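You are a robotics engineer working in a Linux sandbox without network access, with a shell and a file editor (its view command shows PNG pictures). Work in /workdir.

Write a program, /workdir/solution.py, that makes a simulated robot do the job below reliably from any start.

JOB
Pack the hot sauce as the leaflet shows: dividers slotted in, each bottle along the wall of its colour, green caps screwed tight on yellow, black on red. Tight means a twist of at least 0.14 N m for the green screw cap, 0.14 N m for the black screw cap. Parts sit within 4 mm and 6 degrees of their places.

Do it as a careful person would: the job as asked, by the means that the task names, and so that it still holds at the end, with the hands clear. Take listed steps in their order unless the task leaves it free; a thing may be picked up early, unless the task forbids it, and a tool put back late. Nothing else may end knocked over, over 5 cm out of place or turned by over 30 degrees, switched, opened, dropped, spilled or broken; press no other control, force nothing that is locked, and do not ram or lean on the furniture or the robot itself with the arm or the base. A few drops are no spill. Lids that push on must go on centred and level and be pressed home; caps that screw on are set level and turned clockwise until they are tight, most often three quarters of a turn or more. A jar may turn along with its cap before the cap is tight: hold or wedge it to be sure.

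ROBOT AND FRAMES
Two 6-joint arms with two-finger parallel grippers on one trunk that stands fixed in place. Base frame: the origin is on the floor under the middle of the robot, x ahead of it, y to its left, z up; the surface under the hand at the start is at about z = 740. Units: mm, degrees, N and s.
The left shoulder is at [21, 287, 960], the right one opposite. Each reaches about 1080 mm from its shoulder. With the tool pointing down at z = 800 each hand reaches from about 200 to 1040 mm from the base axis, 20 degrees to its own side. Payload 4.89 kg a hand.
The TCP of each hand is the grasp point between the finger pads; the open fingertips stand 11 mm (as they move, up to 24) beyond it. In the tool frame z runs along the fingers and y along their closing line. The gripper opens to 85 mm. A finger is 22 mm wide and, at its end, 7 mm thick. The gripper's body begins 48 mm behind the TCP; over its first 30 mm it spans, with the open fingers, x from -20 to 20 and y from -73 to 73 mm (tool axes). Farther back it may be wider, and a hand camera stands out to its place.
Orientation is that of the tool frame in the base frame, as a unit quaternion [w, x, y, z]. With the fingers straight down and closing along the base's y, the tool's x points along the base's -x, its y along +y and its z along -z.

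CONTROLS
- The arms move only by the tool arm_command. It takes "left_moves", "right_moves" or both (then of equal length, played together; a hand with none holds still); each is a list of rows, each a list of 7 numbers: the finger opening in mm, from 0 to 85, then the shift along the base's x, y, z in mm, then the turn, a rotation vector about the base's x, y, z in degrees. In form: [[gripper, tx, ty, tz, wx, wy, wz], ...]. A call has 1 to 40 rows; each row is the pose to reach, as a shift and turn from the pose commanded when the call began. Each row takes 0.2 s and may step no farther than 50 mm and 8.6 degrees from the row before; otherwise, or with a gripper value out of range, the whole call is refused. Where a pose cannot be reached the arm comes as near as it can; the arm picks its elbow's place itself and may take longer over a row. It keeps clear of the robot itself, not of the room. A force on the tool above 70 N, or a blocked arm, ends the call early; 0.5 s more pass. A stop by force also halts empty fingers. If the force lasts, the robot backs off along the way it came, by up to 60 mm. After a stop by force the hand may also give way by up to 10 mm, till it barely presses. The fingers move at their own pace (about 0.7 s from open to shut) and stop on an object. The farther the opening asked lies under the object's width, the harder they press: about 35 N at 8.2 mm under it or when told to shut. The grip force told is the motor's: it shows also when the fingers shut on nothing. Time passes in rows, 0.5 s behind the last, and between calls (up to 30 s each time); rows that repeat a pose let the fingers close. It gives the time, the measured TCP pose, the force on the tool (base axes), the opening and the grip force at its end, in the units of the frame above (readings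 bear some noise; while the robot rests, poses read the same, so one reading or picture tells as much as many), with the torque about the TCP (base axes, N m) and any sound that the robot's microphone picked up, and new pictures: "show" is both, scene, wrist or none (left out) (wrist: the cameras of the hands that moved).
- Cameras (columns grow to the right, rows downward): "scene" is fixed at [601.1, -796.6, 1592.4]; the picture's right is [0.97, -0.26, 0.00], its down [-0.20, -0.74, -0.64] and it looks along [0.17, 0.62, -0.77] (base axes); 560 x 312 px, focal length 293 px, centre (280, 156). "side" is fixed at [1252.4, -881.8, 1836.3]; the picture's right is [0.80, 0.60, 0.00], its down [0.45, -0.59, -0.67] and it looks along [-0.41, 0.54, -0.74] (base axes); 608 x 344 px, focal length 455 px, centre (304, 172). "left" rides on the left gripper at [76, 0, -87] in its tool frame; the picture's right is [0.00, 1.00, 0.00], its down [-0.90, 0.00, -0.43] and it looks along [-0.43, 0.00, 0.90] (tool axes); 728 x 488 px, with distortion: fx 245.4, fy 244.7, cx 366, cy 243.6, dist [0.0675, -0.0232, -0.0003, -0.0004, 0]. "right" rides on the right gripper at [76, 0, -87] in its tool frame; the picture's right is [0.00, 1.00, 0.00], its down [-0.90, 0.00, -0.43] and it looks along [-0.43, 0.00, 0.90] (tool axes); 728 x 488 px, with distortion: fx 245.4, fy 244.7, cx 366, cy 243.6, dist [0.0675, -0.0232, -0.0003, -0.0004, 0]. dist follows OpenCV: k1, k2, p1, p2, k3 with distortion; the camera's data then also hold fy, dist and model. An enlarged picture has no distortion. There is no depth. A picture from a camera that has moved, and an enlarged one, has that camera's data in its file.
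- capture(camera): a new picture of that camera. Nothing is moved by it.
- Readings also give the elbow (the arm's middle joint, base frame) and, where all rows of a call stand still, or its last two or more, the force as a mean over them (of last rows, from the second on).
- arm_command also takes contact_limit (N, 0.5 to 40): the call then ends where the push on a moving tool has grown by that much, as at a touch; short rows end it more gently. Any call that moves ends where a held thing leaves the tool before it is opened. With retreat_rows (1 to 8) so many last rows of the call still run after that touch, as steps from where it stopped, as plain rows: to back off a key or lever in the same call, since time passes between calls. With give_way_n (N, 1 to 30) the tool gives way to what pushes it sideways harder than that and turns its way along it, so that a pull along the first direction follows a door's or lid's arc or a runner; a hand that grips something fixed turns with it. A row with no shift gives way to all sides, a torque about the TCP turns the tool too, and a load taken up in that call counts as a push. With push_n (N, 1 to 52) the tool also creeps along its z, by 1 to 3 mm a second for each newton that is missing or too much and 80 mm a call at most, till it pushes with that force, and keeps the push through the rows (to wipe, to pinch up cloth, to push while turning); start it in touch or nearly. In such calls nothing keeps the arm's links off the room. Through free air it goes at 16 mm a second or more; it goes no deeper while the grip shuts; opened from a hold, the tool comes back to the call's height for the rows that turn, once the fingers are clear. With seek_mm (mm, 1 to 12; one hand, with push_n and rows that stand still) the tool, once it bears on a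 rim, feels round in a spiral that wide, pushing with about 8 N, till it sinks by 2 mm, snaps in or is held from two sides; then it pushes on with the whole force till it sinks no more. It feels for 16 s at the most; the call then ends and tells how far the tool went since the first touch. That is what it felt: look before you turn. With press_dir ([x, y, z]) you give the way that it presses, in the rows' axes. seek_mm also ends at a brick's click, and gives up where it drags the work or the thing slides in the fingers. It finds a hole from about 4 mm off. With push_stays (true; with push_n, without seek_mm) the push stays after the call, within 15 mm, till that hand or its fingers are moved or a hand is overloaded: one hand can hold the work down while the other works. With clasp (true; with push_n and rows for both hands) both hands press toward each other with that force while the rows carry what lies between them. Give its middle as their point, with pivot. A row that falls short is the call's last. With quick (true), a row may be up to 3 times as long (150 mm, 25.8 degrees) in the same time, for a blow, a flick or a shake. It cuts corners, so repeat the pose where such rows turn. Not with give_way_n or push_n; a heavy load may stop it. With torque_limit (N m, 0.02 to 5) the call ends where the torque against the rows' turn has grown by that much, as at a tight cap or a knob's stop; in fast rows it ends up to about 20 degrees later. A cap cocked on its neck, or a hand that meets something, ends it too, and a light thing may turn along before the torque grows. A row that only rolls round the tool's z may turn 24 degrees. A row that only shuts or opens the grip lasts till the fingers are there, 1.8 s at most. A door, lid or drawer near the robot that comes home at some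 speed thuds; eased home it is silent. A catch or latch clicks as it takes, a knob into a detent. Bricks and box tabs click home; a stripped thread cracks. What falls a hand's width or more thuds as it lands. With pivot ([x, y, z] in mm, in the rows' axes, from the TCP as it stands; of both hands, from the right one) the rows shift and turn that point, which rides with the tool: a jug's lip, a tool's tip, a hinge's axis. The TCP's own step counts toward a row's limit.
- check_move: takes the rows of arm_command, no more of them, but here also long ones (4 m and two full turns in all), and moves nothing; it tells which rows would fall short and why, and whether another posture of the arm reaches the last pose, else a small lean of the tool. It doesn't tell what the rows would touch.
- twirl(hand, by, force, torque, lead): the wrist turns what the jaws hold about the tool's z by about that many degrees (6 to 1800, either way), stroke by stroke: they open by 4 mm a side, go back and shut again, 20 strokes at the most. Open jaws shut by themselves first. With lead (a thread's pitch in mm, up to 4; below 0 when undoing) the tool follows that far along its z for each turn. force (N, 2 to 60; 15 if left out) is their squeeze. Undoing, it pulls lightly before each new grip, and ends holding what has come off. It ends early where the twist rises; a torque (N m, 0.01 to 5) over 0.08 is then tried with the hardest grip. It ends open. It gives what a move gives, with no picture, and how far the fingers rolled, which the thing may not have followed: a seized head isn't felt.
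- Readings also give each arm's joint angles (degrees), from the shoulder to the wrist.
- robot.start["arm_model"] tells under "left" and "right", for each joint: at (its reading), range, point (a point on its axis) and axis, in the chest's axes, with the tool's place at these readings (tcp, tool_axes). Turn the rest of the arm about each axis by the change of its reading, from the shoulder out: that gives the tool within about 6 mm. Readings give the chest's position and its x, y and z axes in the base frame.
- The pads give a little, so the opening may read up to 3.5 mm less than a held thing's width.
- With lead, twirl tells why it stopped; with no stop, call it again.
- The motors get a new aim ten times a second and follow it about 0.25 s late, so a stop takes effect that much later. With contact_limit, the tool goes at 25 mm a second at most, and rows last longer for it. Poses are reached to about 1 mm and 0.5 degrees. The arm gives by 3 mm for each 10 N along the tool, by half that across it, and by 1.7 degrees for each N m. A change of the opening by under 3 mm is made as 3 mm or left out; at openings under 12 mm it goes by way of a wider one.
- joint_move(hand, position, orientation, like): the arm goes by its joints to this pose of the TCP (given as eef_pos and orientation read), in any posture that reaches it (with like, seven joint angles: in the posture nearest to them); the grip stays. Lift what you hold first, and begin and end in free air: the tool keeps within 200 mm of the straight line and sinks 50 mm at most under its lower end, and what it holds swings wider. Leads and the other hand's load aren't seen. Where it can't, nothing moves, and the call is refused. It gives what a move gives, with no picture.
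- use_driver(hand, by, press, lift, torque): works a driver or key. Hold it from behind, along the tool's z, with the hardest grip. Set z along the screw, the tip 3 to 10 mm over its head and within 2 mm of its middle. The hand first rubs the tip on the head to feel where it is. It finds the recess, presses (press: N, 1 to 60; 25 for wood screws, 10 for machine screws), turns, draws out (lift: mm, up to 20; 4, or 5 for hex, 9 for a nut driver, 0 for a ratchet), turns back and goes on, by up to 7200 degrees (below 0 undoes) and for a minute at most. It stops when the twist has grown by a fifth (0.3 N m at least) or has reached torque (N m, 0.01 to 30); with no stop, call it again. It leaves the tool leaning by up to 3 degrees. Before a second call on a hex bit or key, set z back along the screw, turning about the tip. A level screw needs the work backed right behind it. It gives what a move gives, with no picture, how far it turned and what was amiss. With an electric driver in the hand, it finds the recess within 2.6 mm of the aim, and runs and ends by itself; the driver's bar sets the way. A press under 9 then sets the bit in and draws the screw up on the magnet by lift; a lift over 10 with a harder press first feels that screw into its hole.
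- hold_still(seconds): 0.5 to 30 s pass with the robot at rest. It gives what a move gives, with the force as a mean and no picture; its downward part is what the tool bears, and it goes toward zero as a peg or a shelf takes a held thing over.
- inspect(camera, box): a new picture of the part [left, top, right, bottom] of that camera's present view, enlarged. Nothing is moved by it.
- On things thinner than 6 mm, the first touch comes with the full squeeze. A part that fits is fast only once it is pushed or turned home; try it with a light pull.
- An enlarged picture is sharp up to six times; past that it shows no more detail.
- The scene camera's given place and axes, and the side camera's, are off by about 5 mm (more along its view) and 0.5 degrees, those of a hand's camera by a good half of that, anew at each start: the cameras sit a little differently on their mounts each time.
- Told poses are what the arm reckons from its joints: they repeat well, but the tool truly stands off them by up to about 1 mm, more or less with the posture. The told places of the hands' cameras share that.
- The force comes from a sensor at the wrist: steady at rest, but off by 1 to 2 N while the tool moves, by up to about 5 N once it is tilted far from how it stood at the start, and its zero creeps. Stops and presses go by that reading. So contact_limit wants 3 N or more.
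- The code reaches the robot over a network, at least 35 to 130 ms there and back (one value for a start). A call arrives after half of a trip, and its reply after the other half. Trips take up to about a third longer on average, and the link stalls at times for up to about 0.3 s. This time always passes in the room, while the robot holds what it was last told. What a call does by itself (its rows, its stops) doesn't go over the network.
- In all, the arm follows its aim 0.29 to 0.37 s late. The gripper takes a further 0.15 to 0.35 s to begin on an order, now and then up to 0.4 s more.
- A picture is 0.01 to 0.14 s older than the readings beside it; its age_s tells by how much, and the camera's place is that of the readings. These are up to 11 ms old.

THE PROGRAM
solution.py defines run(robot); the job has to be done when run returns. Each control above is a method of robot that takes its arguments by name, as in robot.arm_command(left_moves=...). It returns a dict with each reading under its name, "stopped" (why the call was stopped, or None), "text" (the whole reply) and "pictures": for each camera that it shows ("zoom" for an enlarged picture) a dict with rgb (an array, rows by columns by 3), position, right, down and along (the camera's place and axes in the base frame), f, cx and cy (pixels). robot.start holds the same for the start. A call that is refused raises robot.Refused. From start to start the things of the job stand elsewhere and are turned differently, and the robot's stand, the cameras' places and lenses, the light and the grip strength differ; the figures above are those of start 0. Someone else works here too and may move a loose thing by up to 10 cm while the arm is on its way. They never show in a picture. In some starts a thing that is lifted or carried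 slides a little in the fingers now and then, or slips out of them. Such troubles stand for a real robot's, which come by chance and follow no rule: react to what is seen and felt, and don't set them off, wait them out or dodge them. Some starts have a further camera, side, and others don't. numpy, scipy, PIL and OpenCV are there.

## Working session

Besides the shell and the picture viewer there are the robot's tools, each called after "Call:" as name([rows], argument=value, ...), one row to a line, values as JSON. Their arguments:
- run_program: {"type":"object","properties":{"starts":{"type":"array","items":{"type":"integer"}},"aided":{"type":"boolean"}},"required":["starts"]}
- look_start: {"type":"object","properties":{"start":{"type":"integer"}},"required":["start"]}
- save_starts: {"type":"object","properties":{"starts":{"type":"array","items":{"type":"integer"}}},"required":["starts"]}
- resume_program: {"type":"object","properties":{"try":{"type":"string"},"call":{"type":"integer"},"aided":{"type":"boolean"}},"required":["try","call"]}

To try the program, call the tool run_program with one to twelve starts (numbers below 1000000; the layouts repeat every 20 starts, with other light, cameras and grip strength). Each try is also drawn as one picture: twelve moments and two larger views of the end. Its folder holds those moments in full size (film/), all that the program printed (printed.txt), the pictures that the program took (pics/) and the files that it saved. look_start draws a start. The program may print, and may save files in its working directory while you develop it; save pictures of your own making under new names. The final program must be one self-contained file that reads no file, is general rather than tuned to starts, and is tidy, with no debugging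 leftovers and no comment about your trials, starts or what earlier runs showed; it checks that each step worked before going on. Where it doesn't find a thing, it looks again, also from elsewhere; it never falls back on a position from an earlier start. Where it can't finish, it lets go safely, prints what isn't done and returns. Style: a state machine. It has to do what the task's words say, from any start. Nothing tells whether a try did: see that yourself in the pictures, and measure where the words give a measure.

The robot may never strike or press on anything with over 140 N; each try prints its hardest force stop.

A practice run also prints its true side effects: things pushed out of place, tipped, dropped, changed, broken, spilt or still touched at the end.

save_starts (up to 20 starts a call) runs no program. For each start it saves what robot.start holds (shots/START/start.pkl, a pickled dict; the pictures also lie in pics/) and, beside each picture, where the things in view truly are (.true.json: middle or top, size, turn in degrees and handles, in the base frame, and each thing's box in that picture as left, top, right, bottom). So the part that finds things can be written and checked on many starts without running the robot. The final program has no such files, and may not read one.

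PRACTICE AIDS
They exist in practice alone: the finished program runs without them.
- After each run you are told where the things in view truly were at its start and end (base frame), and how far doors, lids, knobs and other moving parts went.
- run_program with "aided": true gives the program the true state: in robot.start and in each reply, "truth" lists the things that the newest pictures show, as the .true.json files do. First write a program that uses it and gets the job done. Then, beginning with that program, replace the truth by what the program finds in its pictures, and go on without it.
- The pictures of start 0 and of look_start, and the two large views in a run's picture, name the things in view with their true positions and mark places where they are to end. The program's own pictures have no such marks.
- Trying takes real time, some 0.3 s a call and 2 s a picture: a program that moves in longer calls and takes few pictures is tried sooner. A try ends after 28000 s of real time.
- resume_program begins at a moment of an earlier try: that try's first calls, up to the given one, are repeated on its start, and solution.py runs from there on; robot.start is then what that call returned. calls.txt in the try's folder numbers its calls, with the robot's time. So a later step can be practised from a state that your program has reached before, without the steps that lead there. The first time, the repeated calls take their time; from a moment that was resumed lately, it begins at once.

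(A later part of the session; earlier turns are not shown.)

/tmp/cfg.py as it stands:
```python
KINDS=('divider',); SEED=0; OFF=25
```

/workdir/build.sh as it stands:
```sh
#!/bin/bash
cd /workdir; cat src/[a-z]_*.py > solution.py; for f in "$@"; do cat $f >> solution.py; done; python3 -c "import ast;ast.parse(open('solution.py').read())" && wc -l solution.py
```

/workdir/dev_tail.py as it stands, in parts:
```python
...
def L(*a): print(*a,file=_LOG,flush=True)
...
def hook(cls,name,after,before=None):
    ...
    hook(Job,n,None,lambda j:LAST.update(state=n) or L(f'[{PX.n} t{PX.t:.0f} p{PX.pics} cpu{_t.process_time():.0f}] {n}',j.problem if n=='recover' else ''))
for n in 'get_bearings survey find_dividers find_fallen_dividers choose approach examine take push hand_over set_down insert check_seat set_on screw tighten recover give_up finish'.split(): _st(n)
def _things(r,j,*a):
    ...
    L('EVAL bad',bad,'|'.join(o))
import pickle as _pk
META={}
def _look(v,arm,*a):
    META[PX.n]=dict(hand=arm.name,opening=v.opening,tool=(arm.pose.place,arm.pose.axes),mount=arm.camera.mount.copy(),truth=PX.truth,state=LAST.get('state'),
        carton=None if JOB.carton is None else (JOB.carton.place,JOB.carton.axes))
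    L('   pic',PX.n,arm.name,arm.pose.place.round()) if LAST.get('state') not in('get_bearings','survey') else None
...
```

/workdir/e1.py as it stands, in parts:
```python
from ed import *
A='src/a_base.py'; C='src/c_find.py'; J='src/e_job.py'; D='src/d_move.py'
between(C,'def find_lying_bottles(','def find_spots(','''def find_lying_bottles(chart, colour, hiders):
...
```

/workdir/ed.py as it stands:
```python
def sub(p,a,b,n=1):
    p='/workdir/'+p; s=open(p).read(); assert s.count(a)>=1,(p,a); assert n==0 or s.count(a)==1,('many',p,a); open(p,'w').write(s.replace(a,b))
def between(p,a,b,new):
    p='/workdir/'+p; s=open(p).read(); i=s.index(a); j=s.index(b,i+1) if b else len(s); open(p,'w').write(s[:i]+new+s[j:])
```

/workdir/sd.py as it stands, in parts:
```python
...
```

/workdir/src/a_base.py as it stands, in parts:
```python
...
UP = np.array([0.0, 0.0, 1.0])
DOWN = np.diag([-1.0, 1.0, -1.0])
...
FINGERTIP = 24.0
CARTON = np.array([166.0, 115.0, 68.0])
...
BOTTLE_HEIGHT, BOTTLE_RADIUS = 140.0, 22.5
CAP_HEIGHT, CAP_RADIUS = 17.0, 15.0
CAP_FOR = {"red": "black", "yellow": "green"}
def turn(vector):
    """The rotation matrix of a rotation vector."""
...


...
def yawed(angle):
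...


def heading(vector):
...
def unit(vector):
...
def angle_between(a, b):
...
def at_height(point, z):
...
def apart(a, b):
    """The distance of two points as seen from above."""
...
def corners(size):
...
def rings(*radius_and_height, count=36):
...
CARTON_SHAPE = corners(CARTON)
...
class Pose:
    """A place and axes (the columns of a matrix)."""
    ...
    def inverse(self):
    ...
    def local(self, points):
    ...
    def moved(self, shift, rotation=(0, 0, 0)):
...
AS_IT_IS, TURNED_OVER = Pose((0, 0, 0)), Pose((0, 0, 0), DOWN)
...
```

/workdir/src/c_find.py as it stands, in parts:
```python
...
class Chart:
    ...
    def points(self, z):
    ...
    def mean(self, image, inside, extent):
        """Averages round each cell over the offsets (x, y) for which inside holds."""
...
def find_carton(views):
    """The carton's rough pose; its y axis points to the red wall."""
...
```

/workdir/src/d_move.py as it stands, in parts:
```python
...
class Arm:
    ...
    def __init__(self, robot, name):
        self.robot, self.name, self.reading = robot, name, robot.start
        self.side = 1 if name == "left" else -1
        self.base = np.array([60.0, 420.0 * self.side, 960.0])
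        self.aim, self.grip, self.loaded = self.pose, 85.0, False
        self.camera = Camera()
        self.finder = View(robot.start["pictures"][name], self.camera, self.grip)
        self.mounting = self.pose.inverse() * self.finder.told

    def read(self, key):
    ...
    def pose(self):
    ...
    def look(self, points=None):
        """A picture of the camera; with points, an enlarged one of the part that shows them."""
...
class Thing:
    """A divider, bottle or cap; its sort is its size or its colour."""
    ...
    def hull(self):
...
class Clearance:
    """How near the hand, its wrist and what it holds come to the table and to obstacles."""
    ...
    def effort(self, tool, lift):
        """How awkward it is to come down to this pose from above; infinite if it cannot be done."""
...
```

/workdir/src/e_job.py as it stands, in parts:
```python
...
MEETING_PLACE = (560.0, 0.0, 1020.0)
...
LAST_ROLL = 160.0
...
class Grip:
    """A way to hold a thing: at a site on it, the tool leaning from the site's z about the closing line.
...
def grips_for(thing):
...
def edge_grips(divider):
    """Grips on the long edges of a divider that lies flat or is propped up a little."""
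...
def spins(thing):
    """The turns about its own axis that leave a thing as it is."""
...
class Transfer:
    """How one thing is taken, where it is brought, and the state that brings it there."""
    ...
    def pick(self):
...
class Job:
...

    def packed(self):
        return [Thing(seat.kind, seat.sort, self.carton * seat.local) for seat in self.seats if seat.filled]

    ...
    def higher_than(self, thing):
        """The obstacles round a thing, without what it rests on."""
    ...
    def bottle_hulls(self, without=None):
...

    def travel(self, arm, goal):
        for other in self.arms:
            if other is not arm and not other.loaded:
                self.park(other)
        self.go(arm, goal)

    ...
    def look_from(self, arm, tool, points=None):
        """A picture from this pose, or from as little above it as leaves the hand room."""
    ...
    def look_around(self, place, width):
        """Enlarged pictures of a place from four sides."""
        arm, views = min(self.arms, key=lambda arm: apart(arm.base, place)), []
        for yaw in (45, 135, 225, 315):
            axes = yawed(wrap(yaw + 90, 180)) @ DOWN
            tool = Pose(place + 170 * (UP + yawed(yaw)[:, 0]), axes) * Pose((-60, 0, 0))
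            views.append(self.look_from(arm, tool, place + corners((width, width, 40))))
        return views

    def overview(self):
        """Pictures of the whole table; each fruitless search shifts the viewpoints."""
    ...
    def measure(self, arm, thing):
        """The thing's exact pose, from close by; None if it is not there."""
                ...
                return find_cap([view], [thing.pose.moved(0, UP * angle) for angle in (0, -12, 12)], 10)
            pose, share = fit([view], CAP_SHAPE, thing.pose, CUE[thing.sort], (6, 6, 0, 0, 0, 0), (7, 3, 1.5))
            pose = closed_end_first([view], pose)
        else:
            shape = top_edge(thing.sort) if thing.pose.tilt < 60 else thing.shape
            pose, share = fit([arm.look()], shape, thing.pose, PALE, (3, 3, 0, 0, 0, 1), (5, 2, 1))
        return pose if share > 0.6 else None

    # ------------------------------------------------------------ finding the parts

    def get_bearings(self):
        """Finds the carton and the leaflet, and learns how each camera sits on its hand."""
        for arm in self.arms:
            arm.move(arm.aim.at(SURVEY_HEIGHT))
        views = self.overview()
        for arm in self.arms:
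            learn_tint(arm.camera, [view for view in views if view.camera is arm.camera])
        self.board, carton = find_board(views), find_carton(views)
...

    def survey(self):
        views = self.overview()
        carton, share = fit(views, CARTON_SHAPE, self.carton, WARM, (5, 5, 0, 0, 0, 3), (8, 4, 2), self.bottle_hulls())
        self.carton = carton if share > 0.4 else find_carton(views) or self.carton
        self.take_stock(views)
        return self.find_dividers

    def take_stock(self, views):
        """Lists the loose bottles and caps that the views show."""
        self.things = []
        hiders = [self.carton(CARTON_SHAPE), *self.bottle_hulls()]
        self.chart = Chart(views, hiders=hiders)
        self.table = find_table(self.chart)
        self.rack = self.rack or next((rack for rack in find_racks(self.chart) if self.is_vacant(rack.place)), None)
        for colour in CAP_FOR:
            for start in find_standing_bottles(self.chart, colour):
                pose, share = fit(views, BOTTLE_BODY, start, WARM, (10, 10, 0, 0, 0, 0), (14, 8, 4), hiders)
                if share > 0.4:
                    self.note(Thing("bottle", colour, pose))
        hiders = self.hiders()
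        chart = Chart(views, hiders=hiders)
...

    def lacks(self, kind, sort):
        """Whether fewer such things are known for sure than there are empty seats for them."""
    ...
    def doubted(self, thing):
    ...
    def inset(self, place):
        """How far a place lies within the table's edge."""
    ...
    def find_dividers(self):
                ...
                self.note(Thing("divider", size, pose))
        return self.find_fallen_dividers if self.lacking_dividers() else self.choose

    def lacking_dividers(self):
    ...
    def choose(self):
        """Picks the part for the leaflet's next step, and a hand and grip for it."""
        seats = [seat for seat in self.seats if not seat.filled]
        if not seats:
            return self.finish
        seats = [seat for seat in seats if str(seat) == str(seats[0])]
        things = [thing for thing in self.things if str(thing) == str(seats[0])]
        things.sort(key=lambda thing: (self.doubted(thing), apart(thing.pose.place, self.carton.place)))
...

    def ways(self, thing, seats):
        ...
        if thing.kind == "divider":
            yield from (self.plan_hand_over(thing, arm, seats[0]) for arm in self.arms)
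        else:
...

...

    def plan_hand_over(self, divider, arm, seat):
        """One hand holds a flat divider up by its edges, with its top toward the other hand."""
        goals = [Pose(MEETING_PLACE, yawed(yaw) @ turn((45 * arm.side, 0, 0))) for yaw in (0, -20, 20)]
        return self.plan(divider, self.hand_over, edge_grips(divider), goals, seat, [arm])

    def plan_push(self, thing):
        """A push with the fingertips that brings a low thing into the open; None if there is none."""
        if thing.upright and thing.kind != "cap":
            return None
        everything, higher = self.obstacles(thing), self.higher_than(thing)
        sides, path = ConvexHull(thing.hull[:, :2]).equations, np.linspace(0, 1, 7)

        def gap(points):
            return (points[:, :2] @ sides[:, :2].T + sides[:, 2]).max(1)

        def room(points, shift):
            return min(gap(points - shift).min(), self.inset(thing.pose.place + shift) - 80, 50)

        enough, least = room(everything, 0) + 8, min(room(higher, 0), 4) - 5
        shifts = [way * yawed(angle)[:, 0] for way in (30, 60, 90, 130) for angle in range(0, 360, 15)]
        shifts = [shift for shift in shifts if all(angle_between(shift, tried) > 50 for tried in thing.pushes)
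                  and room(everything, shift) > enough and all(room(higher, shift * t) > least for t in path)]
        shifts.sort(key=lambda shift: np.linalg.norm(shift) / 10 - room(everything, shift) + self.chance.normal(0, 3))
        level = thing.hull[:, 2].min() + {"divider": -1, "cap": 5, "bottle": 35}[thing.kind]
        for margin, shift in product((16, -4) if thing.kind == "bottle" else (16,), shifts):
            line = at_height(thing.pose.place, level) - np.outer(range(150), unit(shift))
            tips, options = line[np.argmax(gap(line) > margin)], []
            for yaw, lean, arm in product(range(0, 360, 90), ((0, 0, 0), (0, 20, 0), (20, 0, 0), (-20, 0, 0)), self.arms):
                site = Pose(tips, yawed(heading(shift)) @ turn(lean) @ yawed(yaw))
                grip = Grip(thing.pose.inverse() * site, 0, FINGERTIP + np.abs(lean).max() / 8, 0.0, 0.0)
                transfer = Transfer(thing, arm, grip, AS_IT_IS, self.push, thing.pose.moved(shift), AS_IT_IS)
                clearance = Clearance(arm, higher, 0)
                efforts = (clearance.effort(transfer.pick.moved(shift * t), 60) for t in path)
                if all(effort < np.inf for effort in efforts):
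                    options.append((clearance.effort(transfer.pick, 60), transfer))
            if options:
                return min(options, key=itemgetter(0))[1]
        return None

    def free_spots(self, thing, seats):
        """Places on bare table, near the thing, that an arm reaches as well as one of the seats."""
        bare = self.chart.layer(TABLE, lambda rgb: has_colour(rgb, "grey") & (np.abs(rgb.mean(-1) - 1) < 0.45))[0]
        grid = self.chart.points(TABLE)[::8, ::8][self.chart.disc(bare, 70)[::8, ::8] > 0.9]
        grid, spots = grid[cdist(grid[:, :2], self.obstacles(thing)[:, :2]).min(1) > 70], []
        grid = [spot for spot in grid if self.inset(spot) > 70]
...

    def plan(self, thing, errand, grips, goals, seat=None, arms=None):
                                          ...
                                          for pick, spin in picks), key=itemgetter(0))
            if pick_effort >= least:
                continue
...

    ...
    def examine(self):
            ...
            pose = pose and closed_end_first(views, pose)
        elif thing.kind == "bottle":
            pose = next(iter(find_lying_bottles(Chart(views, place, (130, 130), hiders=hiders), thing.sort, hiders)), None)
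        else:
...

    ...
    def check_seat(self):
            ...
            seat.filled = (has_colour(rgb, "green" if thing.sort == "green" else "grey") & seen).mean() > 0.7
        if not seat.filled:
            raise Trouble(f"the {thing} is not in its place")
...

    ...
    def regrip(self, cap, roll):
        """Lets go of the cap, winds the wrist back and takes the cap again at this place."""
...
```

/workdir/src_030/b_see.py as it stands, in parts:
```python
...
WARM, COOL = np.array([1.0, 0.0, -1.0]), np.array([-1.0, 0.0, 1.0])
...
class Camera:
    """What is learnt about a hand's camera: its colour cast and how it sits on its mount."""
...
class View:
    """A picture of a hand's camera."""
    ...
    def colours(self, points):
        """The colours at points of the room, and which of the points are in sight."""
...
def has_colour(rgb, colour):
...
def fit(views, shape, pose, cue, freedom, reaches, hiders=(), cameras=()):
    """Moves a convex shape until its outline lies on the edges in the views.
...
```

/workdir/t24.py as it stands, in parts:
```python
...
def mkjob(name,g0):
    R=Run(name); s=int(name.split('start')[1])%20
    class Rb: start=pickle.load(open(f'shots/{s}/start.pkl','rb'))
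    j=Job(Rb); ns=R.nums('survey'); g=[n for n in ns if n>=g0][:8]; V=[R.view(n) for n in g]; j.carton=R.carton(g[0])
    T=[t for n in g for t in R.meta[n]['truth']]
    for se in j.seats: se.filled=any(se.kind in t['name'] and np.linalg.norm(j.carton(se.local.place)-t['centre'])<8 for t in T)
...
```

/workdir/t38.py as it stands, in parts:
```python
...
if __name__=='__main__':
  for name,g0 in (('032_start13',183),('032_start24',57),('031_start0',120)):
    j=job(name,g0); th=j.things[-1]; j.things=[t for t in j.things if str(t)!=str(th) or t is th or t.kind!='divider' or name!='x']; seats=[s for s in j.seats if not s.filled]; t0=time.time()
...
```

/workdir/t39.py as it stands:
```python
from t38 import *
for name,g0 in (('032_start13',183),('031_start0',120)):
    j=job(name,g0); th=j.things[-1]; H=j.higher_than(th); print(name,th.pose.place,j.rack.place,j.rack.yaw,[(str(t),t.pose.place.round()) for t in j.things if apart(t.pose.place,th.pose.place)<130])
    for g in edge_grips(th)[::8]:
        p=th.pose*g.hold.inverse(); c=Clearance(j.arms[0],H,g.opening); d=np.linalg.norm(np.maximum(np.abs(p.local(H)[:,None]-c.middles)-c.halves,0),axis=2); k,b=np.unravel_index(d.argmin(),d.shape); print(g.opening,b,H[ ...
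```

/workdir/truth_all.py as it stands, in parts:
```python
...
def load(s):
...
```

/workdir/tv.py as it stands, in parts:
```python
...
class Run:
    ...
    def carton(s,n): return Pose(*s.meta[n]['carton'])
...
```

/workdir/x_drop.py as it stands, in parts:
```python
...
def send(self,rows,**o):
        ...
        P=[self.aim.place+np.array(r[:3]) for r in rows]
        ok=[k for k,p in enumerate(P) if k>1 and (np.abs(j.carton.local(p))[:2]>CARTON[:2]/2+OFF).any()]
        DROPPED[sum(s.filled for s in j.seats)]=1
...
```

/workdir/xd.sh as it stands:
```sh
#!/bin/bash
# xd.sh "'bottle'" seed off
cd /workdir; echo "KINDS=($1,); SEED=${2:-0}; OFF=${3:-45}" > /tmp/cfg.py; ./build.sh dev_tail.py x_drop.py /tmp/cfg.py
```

View /workdir/v/a.png

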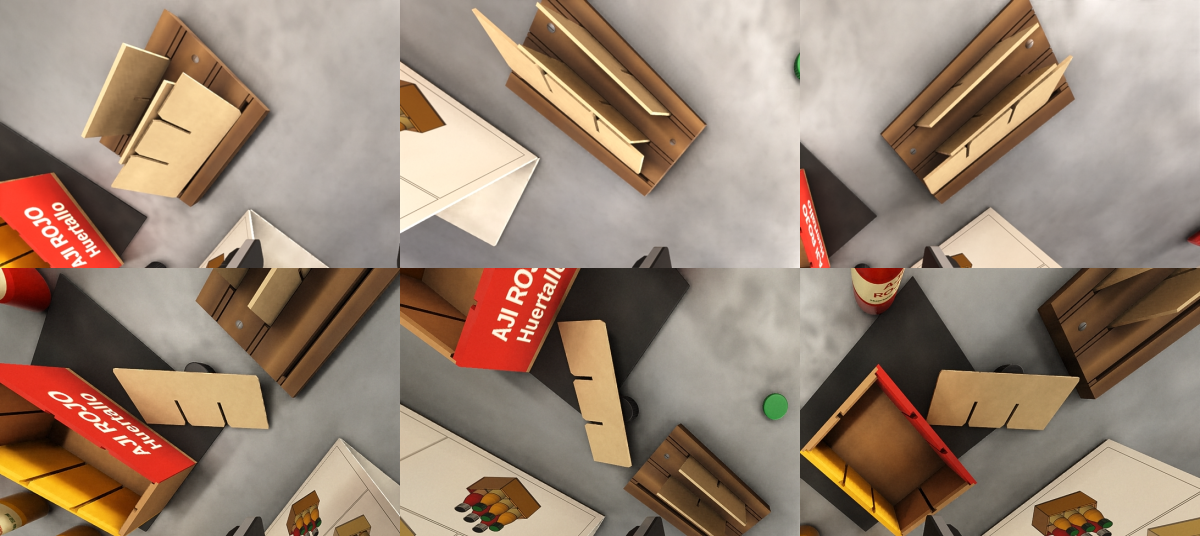

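```bash
cd /workdir && python3 - <<'E'
from ed import *
J='src/e_job.py'
between(J,'    def plan_push','    def free_spots','''    def plan_push(self, thing):
        """A push with the fingertips that brings a low thing to where it can be gripped; None if there is none."""
        if thing.upright and thing.kind != "cap":
            return None
        higher, sides = self.higher_than(thing), ConvexHull(thing.hull[:, :2]).equations
        grips = grips_for(thing) + (edge_grips(thing) if thing.kind == "divider" else [])
        picks = [(Clearance(self.nearest_arm(thing.pose.place), higher, grip.opening), pick)
                 for grip, spin in product(grips, spins(thing))
                 if (pick := thing.pose * spin * grip.hold.inverse()).tilt > 118 and abs(pick.axes[2, 1]) < 0.8]
        picks = [picks[k] for k in self.chance.permutation(len(picks))[:24]]

        def gap(points):
            return (points[:, :2] @ sides[:, :2].T + sides[:, 2]).max(1)

        def merit(shift):
            room = max((clearance(pick.moved(shift + UP * 3)) for clearance, pick in picks), default=0)
            return min(room, 16) - np.linalg.norm(shift) / 25 + self.chance.normal(0, 1)

        path, least = np.linspace(0, 1, 7), min(gap(higher).min(), 4) - 5
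        ways = [thing.pose.yaw + angle for angle in range(0, 360, 15)]
        shifts = [length * yawed(way)[:, 0] for length in (30, 60, 90, 130) for way in ways]
        shifts = [shift for shift in shifts if all(angle_between(shift, tried) > 50 for tried in thing.pushes)
                  and self.inset(thing.pose.place + shift) > 90 and all(gap(higher - shift * t).min() > least for t in path)]
        level = thing.hull[:, 2].min() + {"divider": -1 if thing.pose.tilt > 70 else 12, "cap": 5, "bottle": 35}[thing.kind]
        for shift in sorted(shifts, key=merit, reverse=True):
            line, options = at_height(thing.pose.place, level) - np.outer(range(150), unit(shift)), []
            for margin, yaw, lean, arm in product((16, -4) if thing.kind == "bottle" else (16,), range(0, 360, 90),
                                                  ((0, 0, 0), (0, 20, 0), (20, 0, 0), (-20, 0, 0)), self.arms):
                site = Pose(line[np.argmax(gap(line) > margin)], yawed(heading(shift)) @ turn(lean) @ yawed(yaw))
                grip = Grip(thing.pose.inverse() * site, 0, FINGERTIP + np.abs(lean).max() / 8, 0.0, 0.0)
                transfer = Transfer(thing, arm, grip, AS_IT_IS, self.push, thing.pose.moved(shift), AS_IT_IS)
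                clearance = Clearance(arm, higher, 0)
                if all(clearance.effort(transfer.pick.moved(shift * t), 60) < np.inf for t in path):
                    options.append((clearance.effort(transfer.pick, 60) - margin, transfer))
            if options:
                return min(options, key=itemgetter(0))[1]
        return None

''')
sub(J,'arm, views = min(self.arms, key=lambda arm: apart(arm.base, place)), []','arm, views = self.nearest_arm(place), []',0)
sub(J,'    def travel(self','''    def nearest_arm(self, place):
        return min(self.arms, key=lambda arm: apart(arm.base, place))

    def travel(self''')
sub('t38.py',"(('032_start13',183),('032_start24',57),('031_start0',120))","(('032_start13',183),('033_start24',57),('033_start24',119),('033_start13',57),('031_start0',120))")
E
python3 t38.py; sed -i "s/(('032_start13',183),('031_start0',120))/(('033_start24',119),)/; s/\[::8\]/[::4]/; s/print(g.opening,b,/print(th.pose.local(p.place).round(),d.min().round(),b,/" t39.py; python3 t39.py
```

```text
032_start13 short divider
   short divider push right tilt 0 [70. 15. 20.] gap 22 [-50.  33.   0.]
   short divider push left tilt 20 [-73.  18.  33.] gap 12 [59. 12.  0.]
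   2.0s
033_start24 long divider
   long divider push left tilt 20 [74. 25. 37.] gap 4 [-29.  -9.   0.]
   long divider push left tilt 0 [47. 26. 42.] gap 25 [-30.  -1.   0.]
   1.5s
033_start24 long divider
   long divider push left tilt 0 [47. 26. 41.] gap 25 [-60.   2.   0.]
   long divider push left tilt 0 [47. 26. 41.] gap 25 [-60.   2.   0.]
   1.2s
033_start13 long divider
   long divider push left tilt 20 [-63.  43. -23.] gap 6 [-46. -77.   0.]
   long divider push left tilt 20 [-92.  34. -14.] gap 6 [-25. -87.   0.]
   1.8s
031_start0 short divider
   short divider push left tilt 0 [-70.  21. -18.] gap 18 [  5. -60.   0.]
   short divider push left tilt 0 [-70.  21. -18.] gap 18 [  5. -60.   0.]
   1.7s
021_start8 red bottle
   red bottle set_down right tilt 30 [-11.  -0.  -6.] gap 22 [-225.    6.   48.]
   red bottle push right tilt 0 [-36.  39. -78.] gap 21 [-6. 29.  0.]
   4.9s
027_start29 red bottle
   red bottle push left tilt 20 [-37. -10.   3.] gap 8 [-59. -12.   0.]
   red bottle push left tilt 0 [-36. -19.   1.] gap 5 [-30.   2.   0.]
   5.6s
027_start38 red bottle
   red bottle push right tilt 0 [-35. -17.  87.] gap 16 [-28. -12.   0.]
   red bottle push right tilt 0 [-35. -17.  87.] gap 16 [-28. -12.   0.]
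   6.2s
033_start24 [749.76 175.27 754.02] [762.5 350.  749. ] 89.99999999999999 [('black cap', array([766., 130., 748.])), ('long divider', array([750., 175., 754.]))]
[-66.   6.  -2.] 0.0 2 [708.  95. 783.] [-20.  31. -23.]
[-33.   6.  -2.] 0.0 0 [754. 137. 756.] [10. 31.  4.]
[ 0.  6. -2.] 0.0 0 [774. 142. 756.] [-5. 41.  4.]
[33.  6. -2.] 14.0 1 [745. 261. 758.] [ 21. -66.   2.]
[66.  6. -2.] 2.0 1 [774. 261. 758.] [ 10. -46.   2.]
```

```bash
cd /workdir && python3 - <<'E'
from ed import *
J='src/e_job.py'
sub(J,'''        path, least = np.linspace(0, 1, 7), min(gap(higher).min(), 4) - 5
''','''        foot = thing.hull[:, 2].min()
        ahead = higher[(higher[:, 2] > foot + 6) & (gap(higher) > -3)]
        path, least = np.linspace(0, 1, 7), np.minimum(gap(ahead), 4) - 6
''')
sub(J,'''                  and self.inset(thing.pose.place + shift) > 90 and all(gap(higher - shift * t).min() > least for t in path)]
        level = thing.hull[:, 2].min() + {''','''                  and self.inset(thing.pose.place + shift) > 90
                  and all((gap(ahead - shift * t) > least).all() for t in path)]
        level = foot + {''')
sub(J,'''        goals = [Pose(MEETING_PLACE, yawed(yaw) @ turn((45 * arm.side, 0, 0))) for yaw in (0, -20, 20)]
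''','''        goals = [Pose(MEETING_PLACE, yawed(yaw) @ turn((lean * arm.side, 0, 0)))
                 for yaw in (0, -20, 20) for lean in (45, 56)]
''')
sub(J,'''            if pick_effort >= least:''','''            pick_effort += self.chance.uniform(0, 30 * self.doubted(thing))
            if pick_effort >= least:''')
E
python3 t38.py 2>&1 | head -16
```

```text
032_start13 short divider
   short divider push left tilt 20 [-72.  20.  11.] gap 18 [60. -4.  0.]
   short divider push right tilt 0 [70. 15. 20.] gap 22 [-50.  33.   0.]
   2.1s
033_start24 long divider
   long divider hand_over left tilt 0 [-50.   6.  -2.] gap 9 [-242. -208.  266.]
   long divider push left tilt 20 [-87.  12.  -4.] gap 9 [89. 94.  0.]
   0.7s
033_start24 long divider
   long divider hand_over left tilt 0 [33.  6. -2.] gap 14 [-190. -175.  266.]
   long divider push left tilt 0 [47. 26. 41.] gap 25 [-60.   2.   0.]
   0.7s
033_start13 long divider
   long divider push left tilt 0 [-96.   8.   9.] gap 6 [ -1. -90.   0.]
   long divider push left tilt 0 [96.  5.  6.] gap 12 [  2. 130.   0.]
   1.5s
```

```bash
cd /workdir && python3 - <<'E'
from ed import *
J='src/e_job.py'
sub(J,'''    def plan_hand_over(self, divider, arm, seat):''','''    def plan_hand_over(self, divider, seat, lean, arm):''')
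sub(J,'''        goals = [Pose(MEETING_PLACE, yawed(yaw) @ turn((lean * arm.side, 0, 0)))
                 for yaw in (0, -20, 20) for lean in (45, 56)]
''','''        goals = [Pose(MEETING_PLACE, yawed(yaw) @ turn((lean * arm.side, 0, 0))) for yaw in (0, -20, 20)]
''')
sub(J,'(self.plan_hand_over(thing, arm, seats[0]) for arm in self.arms)','(self.plan_hand_over(thing, seats[0], lean, arm) for lean in (45, 57) for arm in self.arms)')
E
./xd.sh "'divider'" 0 25
```

```text
1827 solution.py
```

Call:
resume_program(try="033_start13", call=57, aided=true)

```text
start 13: the program crashed; ended at 118 s after 0 calls; force stops 0; side effects: none; picture: runs/034_start13/film.png
truly, at the start (base frame, mm): sauce carton middle [696.0, -88.0, 777.0], turned -35.0 degrees; long divider middle [807.0, 200.0, 776.0], turned -90.0 degrees; short divider middle [765.0, 200.0, 776.0], turned -90.0 degrees; short divider middle [723.0, 200.0, 776.0], turned -90.0 degrees; yellow sauce bottle middle [604.0, -408.0, 810.0], turned 105.0 degrees; yellow sauce bottle middle [760.0, -457.0, 810.0], turned -114.0 degrees; yellow sauce bottle middle [676.0, -310.0, 810.0], turned 106.0 degrees; red sauce bottle middle [890.0, -537.0, 810.0], turned -98.0 degrees; red sauce bottle middle [676.0, -492.0, 810.0], turned -82.0 degrees; red sauce bottle middle [842.0, -237.0, 810.0], turned 122.0 degrees; green screw cap middle [507.0, 24.0, 748.0], turned 81.0 degrees; green screw cap middle [515.0, -90.0, 748.0], turned 118.0 degrees; green screw cap middle [576.0, 330.0, 748.0], turned -177.0 degrees; black screw cap middle [843.0, -58.0, 748.0], turned -157.0 degrees; black screw cap middle [751.0, -293.0, 748.0], turned 90.0 degrees; black screw cap middle [488.0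, 185.0, 748.0], turned -108.0 degrees
truly, at the end (base frame, mm): sauce carton middle [696.0, -88.0, 777.0], turned -35.0 degrees; long divider middle [785.0, 189.0, 780.0], turned -91.0 degrees; short divider middle [763.0, 199.0, 776.0], turned -90.0 degrees; short divider middle [723.0, 200.0, 776.0], turned -90.0 degrees; yellow sauce bottle middle [604.0, -408.0, 810.0], turned 105.0 degrees; yellow sauce bottle middle [760.0, -457.0, 810.0], turned -114.0 degrees; yellow sauce bottle middle [676.0, -310.0, 810.0], turned 106.0 degrees; red sauce bottle middle [890.0, -537.0, 810.0], turned -98.0 degrees; red sauce bottle middle [676.0, -492.0, 810.0], turned -82.0 degrees; red sauce bottle middle [842.0, -237.0, 810.0], turned 122.0 degrees; green screw cap middle [507.0, 24.0, 748.0], turned 81.0 degrees; green screw cap middle [515.0, -90.0, 748.0], turned 118.0 degrees; green screw cap middle [576.0, 330.0, 748.0], turned -177.0 degrees; black screw cap middle [843.0, -58.0, 748.0], turned -157.0 degrees; black screw cap middle [751.0, -293.0, 748.0], turned 90.0 degrees; black screw cap middle [488.0, 185.0, 748.0], turned -108.0 degrees
Traceback (most recent call last):
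  File "solution.py", line 1789, in run
    PX=Proxy(robot); JOB=j=Job(PX)
                           ~~~^^^^
  File "solution.py", line 1059, in __init__
    self.arms = [Arm(robot, name) for name in HANDS]
                 ~~~^^^^^^^^^^^^^
  File "solution.py", line 710, in __init__
    self.finder = View(robot.start["pictures"][name], self.camera, self.grip)
                       ~~~~~~~~~~~~~~~~~~~~~~~^^^^^^
KeyError: 'left'
```

Call:
resume_program(try="033_start24", call=57, aided=true)

```text
start 24: the program crashed; ended at 119 s after 0 calls; force stops 0; side effects: none; picture: runs/035_start24/film.png
truly, at the start (base frame, mm): sauce carton middle [702.0, 37.0, 777.0], turned 0.0 degrees; long divider middle [807.0, 350.0, 776.0], turned -90.0 degrees; short divider middle [765.0, 350.0, 776.0], turned -90.0 degrees; short divider middle [723.0, 350.0, 776.0], turned -90.0 degrees; yellow sauce bottle middle [832.0, -105.0, 810.0], turned -164.0 degrees; yellow sauce bottle middle [638.0, -151.0, 810.0], turned 108.0 degrees; yellow sauce bottle middle [719.0, -156.0, 810.0], turned -66.0 degrees; red sauce bottle middle [552.0, -238.0, 810.0], turned -76.0 degrees; red sauce bottle middle [563.0, 145.0, 810.0], turned -99.0 degrees; red sauce bottle middle [804.0, -223.0, 810.0], turned -173.0 degrees; green screw cap middle [599.0, 331.0, 748.0], turned 103.0 degrees; green screw cap middle [520.0, -136.0, 748.0], turned -145.0 degrees; green screw cap middle [832.0, 161.0, 748.0], turned -41.0 degrees; black screw cap middle [767.0, 212.0, 748.0], turned 119.0 degrees; black screw cap middle [519.0, 38.0, 748.0], turned 13.0 degrees; black screw cap middle [546.0, 405.0, 748.0], turned -75.0 degrees
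truly, at the end (base frame, mm): sauce carton middle [702.0, 37.0, 777.0], turned 0.0 degrees; long divider middle [802.0, 208.0, 754.0], turned -133.0 degrees; short divider middle [765.0, 350.0, 776.0], turned -90.0 degrees; short divider middle [723.0, 350.0, 776.0], turned -90.0 degrees; yellow sauce bottle middle [832.0, -105.0, 810.0], turned -164.0 degrees; yellow sauce bottle middle [638.0, -151.0, 810.0], turned 108.0 degrees; yellow sauce bottle middle [719.0, -156.0, 810.0], turned -66.0 degrees; red sauce bottle middle [552.0, -238.0, 810.0], turned -76.0 degrees; red sauce bottle middle [563.0, 145.0, 810.0], turned -99.0 degrees; red sauce bottle middle [804.0, -223.0, 810.0], turned -173.0 degrees; green screw cap middle [599.0, 331.0, 748.0], turned 103.0 degrees; green screw cap middle [520.0, -136.0, 748.0], turned -145.0 degrees; green screw cap middle [832.0, 161.0, 748.0], turned -41.0 degrees; black screw cap middle [767.0, 212.0, 748.0], turned 119.0 degrees; black screw cap middle [519.0, 38.0, 748.0], turned 13.0 degrees; black screw cap middle [546.0, 405.0, 748.0], turned -75.0 degrees
Traceback (most recent call last):
  File "solution.py", line 1789, in run
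    PX=Proxy(robot); JOB=j=Job(PX)
                           ~~~^^^^
  File "solution.py", line 1059, in __init__
    self.arms = [Arm(robot, name) for name in HANDS]
                 ~~~^^^^^^^^^^^^^
  File "solution.py", line 710, in __init__
    self.finder = View(robot.start["pictures"][name], self.camera, self.grip)
                       ~~~~~~~~~~~~~~~~~~~~~~~^^^^^^
KeyError: 'left'
```

```bash
cd /workdir && python3 sd.py 034 035
```

```text
034_start13 
035_start24 
```

```bash
cd /workdir && python3 - <<'E'
from ed import *
sub('src/d_move.py','''        self.aim, self.grip, self.loaded = self.pose, 85.0, False
        self.camera = Camera()
        self.finder = View(robot.start["pictures"][name], self.camera, self.grip)
''','''        self.aim, self.grip, self.loaded = self.pose, min(float(self.read("opening")), 85.0), False
        self.camera = Camera()
        self.finder = self.look()
''')
sub('t24.py',"    class Rb: start=pickle.load(open(f'shots/{s}/start.pkl','rb'))","    class Rb:\n        start=pickle.load(open(f'shots/{s}/start.pkl','rb'))\n        def capture(camera): return Rb.start")
sub('dev_tail.py',"carton=None if JOB.carton is None","carton=None if JOB is None or JOB.carton is None")
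sub('dev_tail.py',"META={}","META={}; JOB=None")
E
./xd.sh "'divider'" 0 25
```

```text
1827 solution.py
```

Call:
resume_program(try="033_start13", call=57, aided=true)

```text
start 13: the program ran to its end; ended at 308 s after 92 calls; force stops 0; side effects: sauce long is still touched; picture: runs/036_start13/film.png
truly, at the start (base frame, mm): sauce carton middle [696.0, -88.0, 777.0], turned -35.0 degrees; long divider middle [807.0, 200.0, 776.0], turned -90.0 degrees; short divider middle [765.0, 200.0, 776.0], turned -90.0 degrees; short divider middle [723.0, 200.0, 776.0], turned -90.0 degrees; yellow sauce bottle middle [604.0, -408.0, 810.0], turned 105.0 degrees; yellow sauce bottle middle [760.0, -457.0, 810.0], turned -114.0 degrees; yellow sauce bottle middle [676.0, -310.0, 810.0], turned 106.0 degrees; red sauce bottle middle [890.0, -537.0, 810.0], turned -98.0 degrees; red sauce bottle middle [676.0, -492.0, 810.0], turned -82.0 degrees; red sauce bottle middle [842.0, -237.0, 810.0], turned 122.0 degrees; green screw cap middle [507.0, 24.0, 748.0], turned 81.0 degrees; green screw cap middle [515.0, -90.0, 748.0], turned 118.0 degrees; green screw cap middle [576.0, 330.0, 748.0], turned -177.0 degrees; black screw cap middle [843.0, -58.0, 748.0], turned -157.0 degrees; black screw cap middle [751.0, -293.0, 748.0], turned 90.0 degrees; black screw cap middle [488.0, 185.0, 748.0], turned -108.0 degrees
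truly, at the end (base frame, mm): sauce carton middle [696.0, -88.0, 777.0], turned -35.0 degrees; long divider middle [560.0, 0.0, 1020.0], turned -19.0 degrees; short divider middle [763.0, 199.0, 776.0], turned -90.0 degrees; short divider middle [723.0, 200.0, 776.0], turned -90.0 degrees; yellow sauce bottle middle [604.0, -408.0, 810.0], turned 105.0 degrees; yellow sauce bottle middle [760.0, -457.0, 810.0], turned -114.0 degrees; yellow sauce bottle middle [676.0, -310.0, 810.0], turned 106.0 degrees; red sauce bottle middle [890.0, -537.0, 810.0], turned -98.0 degrees; red sauce bottle middle [676.0, -492.0, 810.0], turned -82.0 degrees; red sauce bottle middle [842.0, -237.0, 810.0], turned 122.0 degrees; green screw cap middle [507.0, 24.0, 748.0], turned 81.0 degrees; green screw cap middle [515.0, -90.0, 748.0], turned 118.0 degrees; green screw cap middle [576.0, 330.0, 748.0], turned -177.0 degrees; black screw cap middle [843.0, -58.0, 748.0], turned -157.0 degrees; black screw cap middle [751.0, -293.0, 748.0], turned 90.0 degrees; black screw cap middle [488.0, 185.0, 748.0], turned -108.0 degrees
CRASH 118, in travel
    self.go(arm, goal)
    ~~~~~~~^^^^^^^^^^^
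  File "solution.py", line 1123, in go
    arm.move(*clearance.route(arm.aim, goal))
    ~~~~~~~~^^^^^^^^^^^^^^^^^^^^^^^^^^^^^^^^^
  File "solution.py", line 790, in move
    if self.send(self.rows_to(poses[k:k + 20]), **options):
       ~~~~~~~~~^^^^^^^^^^^^^^^^^^^^^^^^^^^^^^^^^^^^^^^^^^
  File "solution.py", line 1803, in send
    RNG=RNG or np.random.default_rng(int(abs(j.robot.start['pictures']['left']['rgb'].astype(int).sum()))+SEED)
                                             ~~~~~~~~~~~~~~~~~~~~~~~~~^^^^^^^^
KeyError: 'left'
```

```bash
cd /workdir && python3 sd.py 036;  F='plan|pushed|examined|fallen \[|recover'; grep -E "$F" runs/036_start13/log.txt | cut -c1-140 | head -12
```

```text
036_start13 push/0 hand_over/3 CRASH
   fallen [('long divider', array([785., 189., 780.]), 42, 'err [ 0.2 -0.5 -0.5] yaw 0.0 ttilt 42')]
   plan long divider [785.2 188.5 779.5] left lean 0 roll -1 -> push (array([783.6,  98.6, 779.5]), 42)
   pushed [  0.7 -90.6   0. ] to [784.3  98.5 779.5]
   examined [786.4  92.5 756. ] 87 err [ 0.4 -0.5 -1. ] yaw 0.3 ttilt 88
   plan long divider [786.4  92.5 756. ] left lean 3 roll -86 -> hand_over [0. 0. 2.]
```

```bash
cd /workdir && python3 - <<'E'
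from ed import *
J='src/e_job.py'
between(J,'    def survey(self):','    def take_stock','''    def survey(self):
        views = self.overview()
        self.carton = max((fit(views, CARTON_SHAPE, start, WARM, (8, 8, 0, 0, 0, 4), (10, 6, 3), self.bottle_hulls())
                           for start in (self.carton, find_carton(views)) if start), key=itemgetter(1))[0]
        self.take_stock(views)
        return self.find_dividers

''')
sub(J,'''        return self.find_fallen_dividers if self.lacking_dividers() else self.choose
''','''        return self.look_into_carton

    def look_into_carton(self):
        """Looks whether a part that is due, and nowhere to be seen, has got into one of the empty places."""
        due = self.due()[0]
        for seat in self.seats:
            if seat.filled or seat.kind != due.kind or not self.lacks(due.kind, due.sort):
                continue
            thing = Thing(due.kind, due.sort, self.carton * seat.local)
            arm, grip = self.nearest_arm(thing.pose.place), grips_for(thing)[0]
            self.transfer = Transfer(thing, arm, grip, AS_IT_IS, None, thing.pose, AS_IT_IS, seat)
            self.look_from(arm, Pose(at_height(thing.pose.place, 970), DOWN) * Pose((-30, 0, 0)))
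            if not self.in_sight(arm, thing) or (thing.kind == "divider" and seat.sort != due.sort):
                continue
            if seat.sort != due.sort:
                thing.pose = thing.pose.moved(UP * CAP_TRAVEL * (thing.kind == "cap"))
                self.things.append(thing)
            elif thing.kind == "cap":
                self.regrip(thing.pose.place, LAST_ROLL)
                return self.screw
            else:
                return self.check_seat
        return self.find_fallen_dividers if self.lacking_dividers() else self.choose
''')
between(J,'        elif thing.kind == "bottle":\n            pose = self.measure','        if not seat.filled:','''        else:
            seat.filled = self.in_sight(arm, thing)
''')
sub(J,'''    # ------------------------------------------------------------ finding the parts
''','''    def in_sight(self, arm, thing):
        """Whether a part shows at its pose in the carton."""
        if thing.kind == "cap":
            top = thing.pose(rings(*[(radius, CAP_HEIGHT / 2) for radius in (7, 9, 11)]))
            rgb, seen = arm.look(thing.pose(corners((64, 64, 20)))).colours(top)
            return (has_colour(rgb, "green" if thing.sort == "green" else "grey") & seen).mean() > 0.7
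        pose = self.measure(arm, thing)
        return pose is not None and apart(pose.place, thing.pose.place) < 8

    # ------------------------------------------------------------ finding the parts
''')
sub(J,'''        seats = [seat for seat in self.seats if not seat.filled]
        if not seats:
            return self.finish
        seats = [seat for seat in seats if str(seat) == str(seats[0])]
''','''        if not (seats := self.due()):
            return self.finish
''')
sub(J,'''    def packed(self):''','''    def due(self):
        """The empty seats of the leaflet's next step."""
        empty = [seat for seat in self.seats if not seat.filled]
        return [seat for seat in empty if str(seat) == str(empty[0])]

    def packed(self):''')
sub(J,'''        due = self.due()[0]
        for seat in self.seats:
            if seat.filled or seat.kind != due.kind or''','''        for due, seat in product(self.due()[:1], self.seats):
            if seat.filled or seat.kind != due.kind or''')
sub('src/a_base.py','CAP_HEIGHT, CAP_RADIUS = 17.0, 15.0','CAP_HEIGHT, CAP_RADIUS, CAP_TRAVEL = 17.0, 15.0, 4.0')
sub('dev_tail.py','find_dividers find_fallen','find_dividers look_into_carton find_fallen')
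sub('dev_tail.py',"import pickle as _pk","hook(Job,'in_sight',lambda r,j,a,t:L('   in sight',t,r))\nimport pickle as _pk")
sub('x_drop.py',"int(abs(j.robot.start['pictures']['left']['rgb'].astype(int).sum()))+SEED","int(j.arms[0].finder.raw.astype(int).sum())+SEED")
sub('x_drop.py',"(np.abs(j.carton.local(p))[:2]>CARTON[:2]/2+OFF).any()]","(np.abs(j.carton.local(p))[:2]>CARTON[:2]/2+abs(OFF)).any()==(OFF>0)]")
E
./xd.sh "'divider','bottle'" 0 -10
```

```text
1856 solution.py
```

Call:
run_program(starts=[2,3,5], aided=true)

```text
start 2: the program ran to its end; ended at 1459 s after 770 calls; force stops 0; side effects: none; picture: runs/037_start2/film.png
truly, at the start (base frame, mm): sauce carton middle [663.0, 5.0, 777.0], turned -106.0 degrees; long divider middle [807.0, 300.0, 776.0], turned -90.0 degrees; short divider middle [765.0, 300.0, 776.0], turned -90.0 degrees; short divider middle [723.0, 300.0, 776.0], turned -90.0 degrees; yellow sauce bottle middle [740.0, -266.0, 810.0], turned -159.0 degrees; yellow sauce bottle middle [532.0, -225.0, 810.0], turned -152.0 degrees; yellow sauce bottle middle [803.0, -508.0, 810.0], turned -30.0 degrees; red sauce bottle middle [829.0, -240.0, 810.0], turned -111.0 degrees; red sauce bottle middle [836.0, -125.0, 810.0], turned 41.0 degrees; red sauce bottle middle [573.0, -354.0, 810.0], turned 159.0 degrees; green screw cap middle [632.0, 368.0, 748.0], turned 55.0 degrees; green screw cap middle [660.0, -227.0, 748.0], turned 109.0 degrees; green screw cap middle [863.0, 138.0, 748.0], turned -180.0 degrees; black screw cap middle [590.0, 253.0, 748.0], turned -4.0 degrees; black screw cap middle [526.0, -127.0, 748.0], turned -135.0 degrees; black screw cap middle [587.0, 180.0, 748.0], turned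 112.0 degrees
truly, at the end (base frame, mm): sauce carton middle [662.0, 9.0, 777.0], turned -106.0 degrees; long divider middle [661.0, 9.0, 779.0], turned 74.0 degrees; short divider middle [668.0, 33.0, 779.0], turned 164.0 degrees; short divider middle [654.0, -16.0, 779.0], turned -16.0 degrees; yellow sauce bottle middle [740.0, -266.0, 810.0], turned -159.0 degrees; yellow sauce bottle middle [533.0, -225.0, 810.0], turned -149.0 degrees; yellow sauce bottle middle [803.0, -508.0, 810.0], turned -30.0 degrees; red sauce bottle middle [700.0, 49.0, 817.0], turned -79.0 degrees; red sauce bottle middle [558.0, -496.0, 763.0], turned 59.0 degrees; red sauce bottle middle [683.0, 0.0, 832.0], turned 44.0 degrees; green screw cap middle [632.0, 368.0, 748.0], turned 55.0 degrees; green screw cap middle [660.0, -227.0, 748.0], turned 109.0 degrees; green screw cap middle [863.0, 138.0, 748.0], turned -180.0 degrees; black screw cap middle [590.0, 253.0, 748.0], turned -4.0 degrees; black screw cap middle [526.0, -127.0, 748.0], turned -135.0 degrees; black screw cap middle [587.0, 180.0, 748.0], turned 112.0 degrees

start 3: the program ran to its end; ended at 1323 s after 692 calls; force stops 0; side effects: none; picture: runs/037_start3/film.png
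truly, at the start (base frame, mm): sauce carton middle [722.0, 25.0, 777.0], turned 87.0 degrees; long divider middle [807.0, 250.0, 776.0], turned -90.0 degrees; short divider middle [765.0, 250.0, 776.0], turned -90.0 degrees; short divider middle [723.0, 250.0, 776.0], turned -90.0 degrees; yellow sauce bottle middle [608.0, -221.0, 810.0], turned 57.0 degrees; yellow sauce bottle middle [773.0, -403.0, 810.0], turned -55.0 degrees; yellow sauce bottle middle [851.0, -73.0, 810.0], turned 108.0 degrees; red sauce bottle middle [686.0, -492.0, 810.0], turned 27.0 degrees; red sauce bottle middle [519.0, -97.0, 810.0], turned 24.0 degrees; red sauce bottle middle [769.0, -262.0, 810.0], turned 63.0 degrees; green screw cap middle [641.0, 213.0, 748.0], turned 118.0 degrees; green screw cap middle [500.0, -344.0, 748.0], turned 93.0 degrees; green screw cap middle [565.0, 167.0, 748.0], turned 148.0 degrees; black screw cap middle [844.0, 50.0, 748.0], turned -109.0 degrees; black screw cap middle [546.0, 35.0, 748.0], turned -122.0 degrees; black screw cap middle [590.0, 315.0, 748.0], turned 170.0 degrees
truly, at the end (base frame, mm): sauce carton middle [722.0, 27.0, 777.0], turned 86.0 degrees; long divider middle [722.0, 27.0, 779.0], turned -94.0 degrees; short divider middle [720.0, 1.0, 779.0], turned -4.0 degrees; short divider middle [724.0, 53.0, 779.0], turned -4.0 degrees; yellow sauce bottle middle [751.0, 77.0, 817.0], turned 83.0 degrees; yellow sauce bottle middle [748.0, 24.0, 817.0], turned 78.0 degrees; yellow sauce bottle middle [744.0, -26.0, 817.0], turned 26.0 degrees; red sauce bottle middle [693.0, -22.0, 817.0], turned 68.0 degrees; red sauce bottle middle [702.0, 80.0, 817.0], turned 49.0 degrees; red sauce bottle middle [696.0, 28.0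, 817.0], turned 81.0 degrees; green screw cap middle [641.0, 213.0, 748.0], turned 118.0 degrees; green screw cap middle [500.0, -344.0, 748.0], turned 93.0 degrees; green screw cap middle [565.0, 167.0, 748.0], turned 148.0 degrees; black screw cap middle [840.0, 68.0, 748.0], turned -106.0 degrees; black screw cap middle [546.0, 35.0, 748.0], turned -122.0 degrees; black screw cap middle [590.0, 315.0, 748.0], turned 170.0 degrees

start 5: the program ran to its end; ended at 873 s after 472 calls; force stops 0; side effects: none; picture: runs/037_start5/film.png
truly, at the start (base frame, mm): sauce carton middle [637.0, -64.0, 777.0], turned 157.0 degrees; long divider middle [757.0, 200.0, 776.0], turned -90.0 degrees; short divider middle [715.0, 200.0, 776.0], turned -90.0 degrees; short divider middle [673.0, 200.0, 776.0], turned -90.0 degrees; yellow sauce bottle middle [753.0, -325.0, 810.0], turned 146.0 degrees; yellow sauce bottle middle [852.0, -460.0, 810.0], turned 8.0 degrees; yellow sauce bottle middle [472.0, -28.0, 810.0], turned -15.0 degrees; red sauce bottle middle [491.0, -513.0, 810.0], turned -69.0 degrees; red sauce bottle middle [654.0, -311.0, 810.0], turned -5.0 degrees; red sauce bottle middle [679.0, -476.0, 810.0], turned -25.0 degrees; green screw cap middle [796.0, 73.0, 748.0], turned 172.0 degrees; green screw cap middle [677.0, -390.0, 748.0], turned 113.0 degrees; green screw cap middle [471.0, 131.0, 748.0], turned -40.0 degrees; black screw cap middle [594.0, 275.0, 748.0], turned -124.0 degrees; black screw cap middle [539.0, -272.0, 748.0], turned -156.0 degrees; black screw cap middle [573.0, 95.0, 748.0], turned -80.0 degrees
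truly, at the end (base frame, mm): sauce carton middle [700.0, -37.0, 777.0], turned 149.0 degrees; long divider middle [710.0, 0.0, 812.0], turned -24.0 degrees; short divider middle [715.0, 200.0, 776.0], turned -90.0 degrees; short divider middle [673.0, 200.0, 776.0], turned -90.0 degrees; yellow sauce bottle middle [753.0, -325.0, 810.0], turned 146.0 degrees; yellow sauce bottle middle [852.0, -460.0, 810.0], turned 8.0 degrees; yellow sauce bottle middle [472.0, -28.0, 810.0], turned -15.0 degrees; red sauce bottle middle [491.0, -513.0, 810.0], turned -69.0 degrees; red sauce bottle middle [654.0, -311.0, 810.0], turned -5.0 degrees; red sauce bottle middle [679.0, -476.0, 810.0], turned -25.0 degrees; green screw cap middle [850.0, 130.0, 748.0], turned 172.0 degrees; green screw cap middle [677.0, -390.0, 748.0], turned 113.0 degrees; green screw cap middle [471.0, 131.0, 748.0], turned -40.0 degrees; black screw cap middle [594.0, 275.0, 748.0], turned -124.0 degrees; black screw cap middle [539.0, -272.0, 748.0], turned -156.0 degrees; black screw cap middle [570.0, 149.0, 748.0], turned -65.0 degrees
```

```bash
cd /workdir && python3 sd.py 037
```

```text
037_start2 
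  short at [680  94 908] -> [([685, 179, 754], 90)] hand_over/0 
  short at [671  29 893] -> [] hand_over/0 #227:the left arm was held up; hand_over/0 
  red at [701  47 988] -> [([830, -20, 763], 92)] set_down/2 
  red at [688  -2 988] -> [([684, -18, 847], 52)] set_down/45 #480: bottle does not go into its place; set_down/34 #582: bottle does not go into its place; set_down/46 #685: bottle does not go into its place; #729: is getting no nearer to its place; 
  left 11
037_start3 
  long at [723  25 893] -> [([728, 35, 812], 28)] 
  short at [721  -0 893] -> [([721, -2, 840], 17)] hand_over/0 
  short at [721   0 893] -> [([758, 213, 790], 1)] 
  red at [699  77 972] -> [([702, 80, 817], 0)] 
  red at [709 -20 988] -> [([723, -84, 813], 0)] #367:he part slipped out of the fingers; 
  yellow at [776  39 988] -> [([880, 39, 762], 90)] set_down/0 set_down/0 set_down/0 set_down/0 set_down/0 set_down/0 set_down/0 set_down/0 #557: is getting no nearer to its place; 
  yellow at [781 -60 988] -> [([792, -341, 763], 90)] set_down/46 set_down/0 set_down/30 
  left 6
037_start5 
  long at [657 -20 908] -> [([666, 25, 744], 90)] push/20 push/20 set_down/0 set_down/0 #159:no long divider is within reach; push/0 #223: is getting no nearer to its place; hand_over/0 #346:divider does not go into its place; #414:he part slipped out of the fingers; 
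  left 15
```

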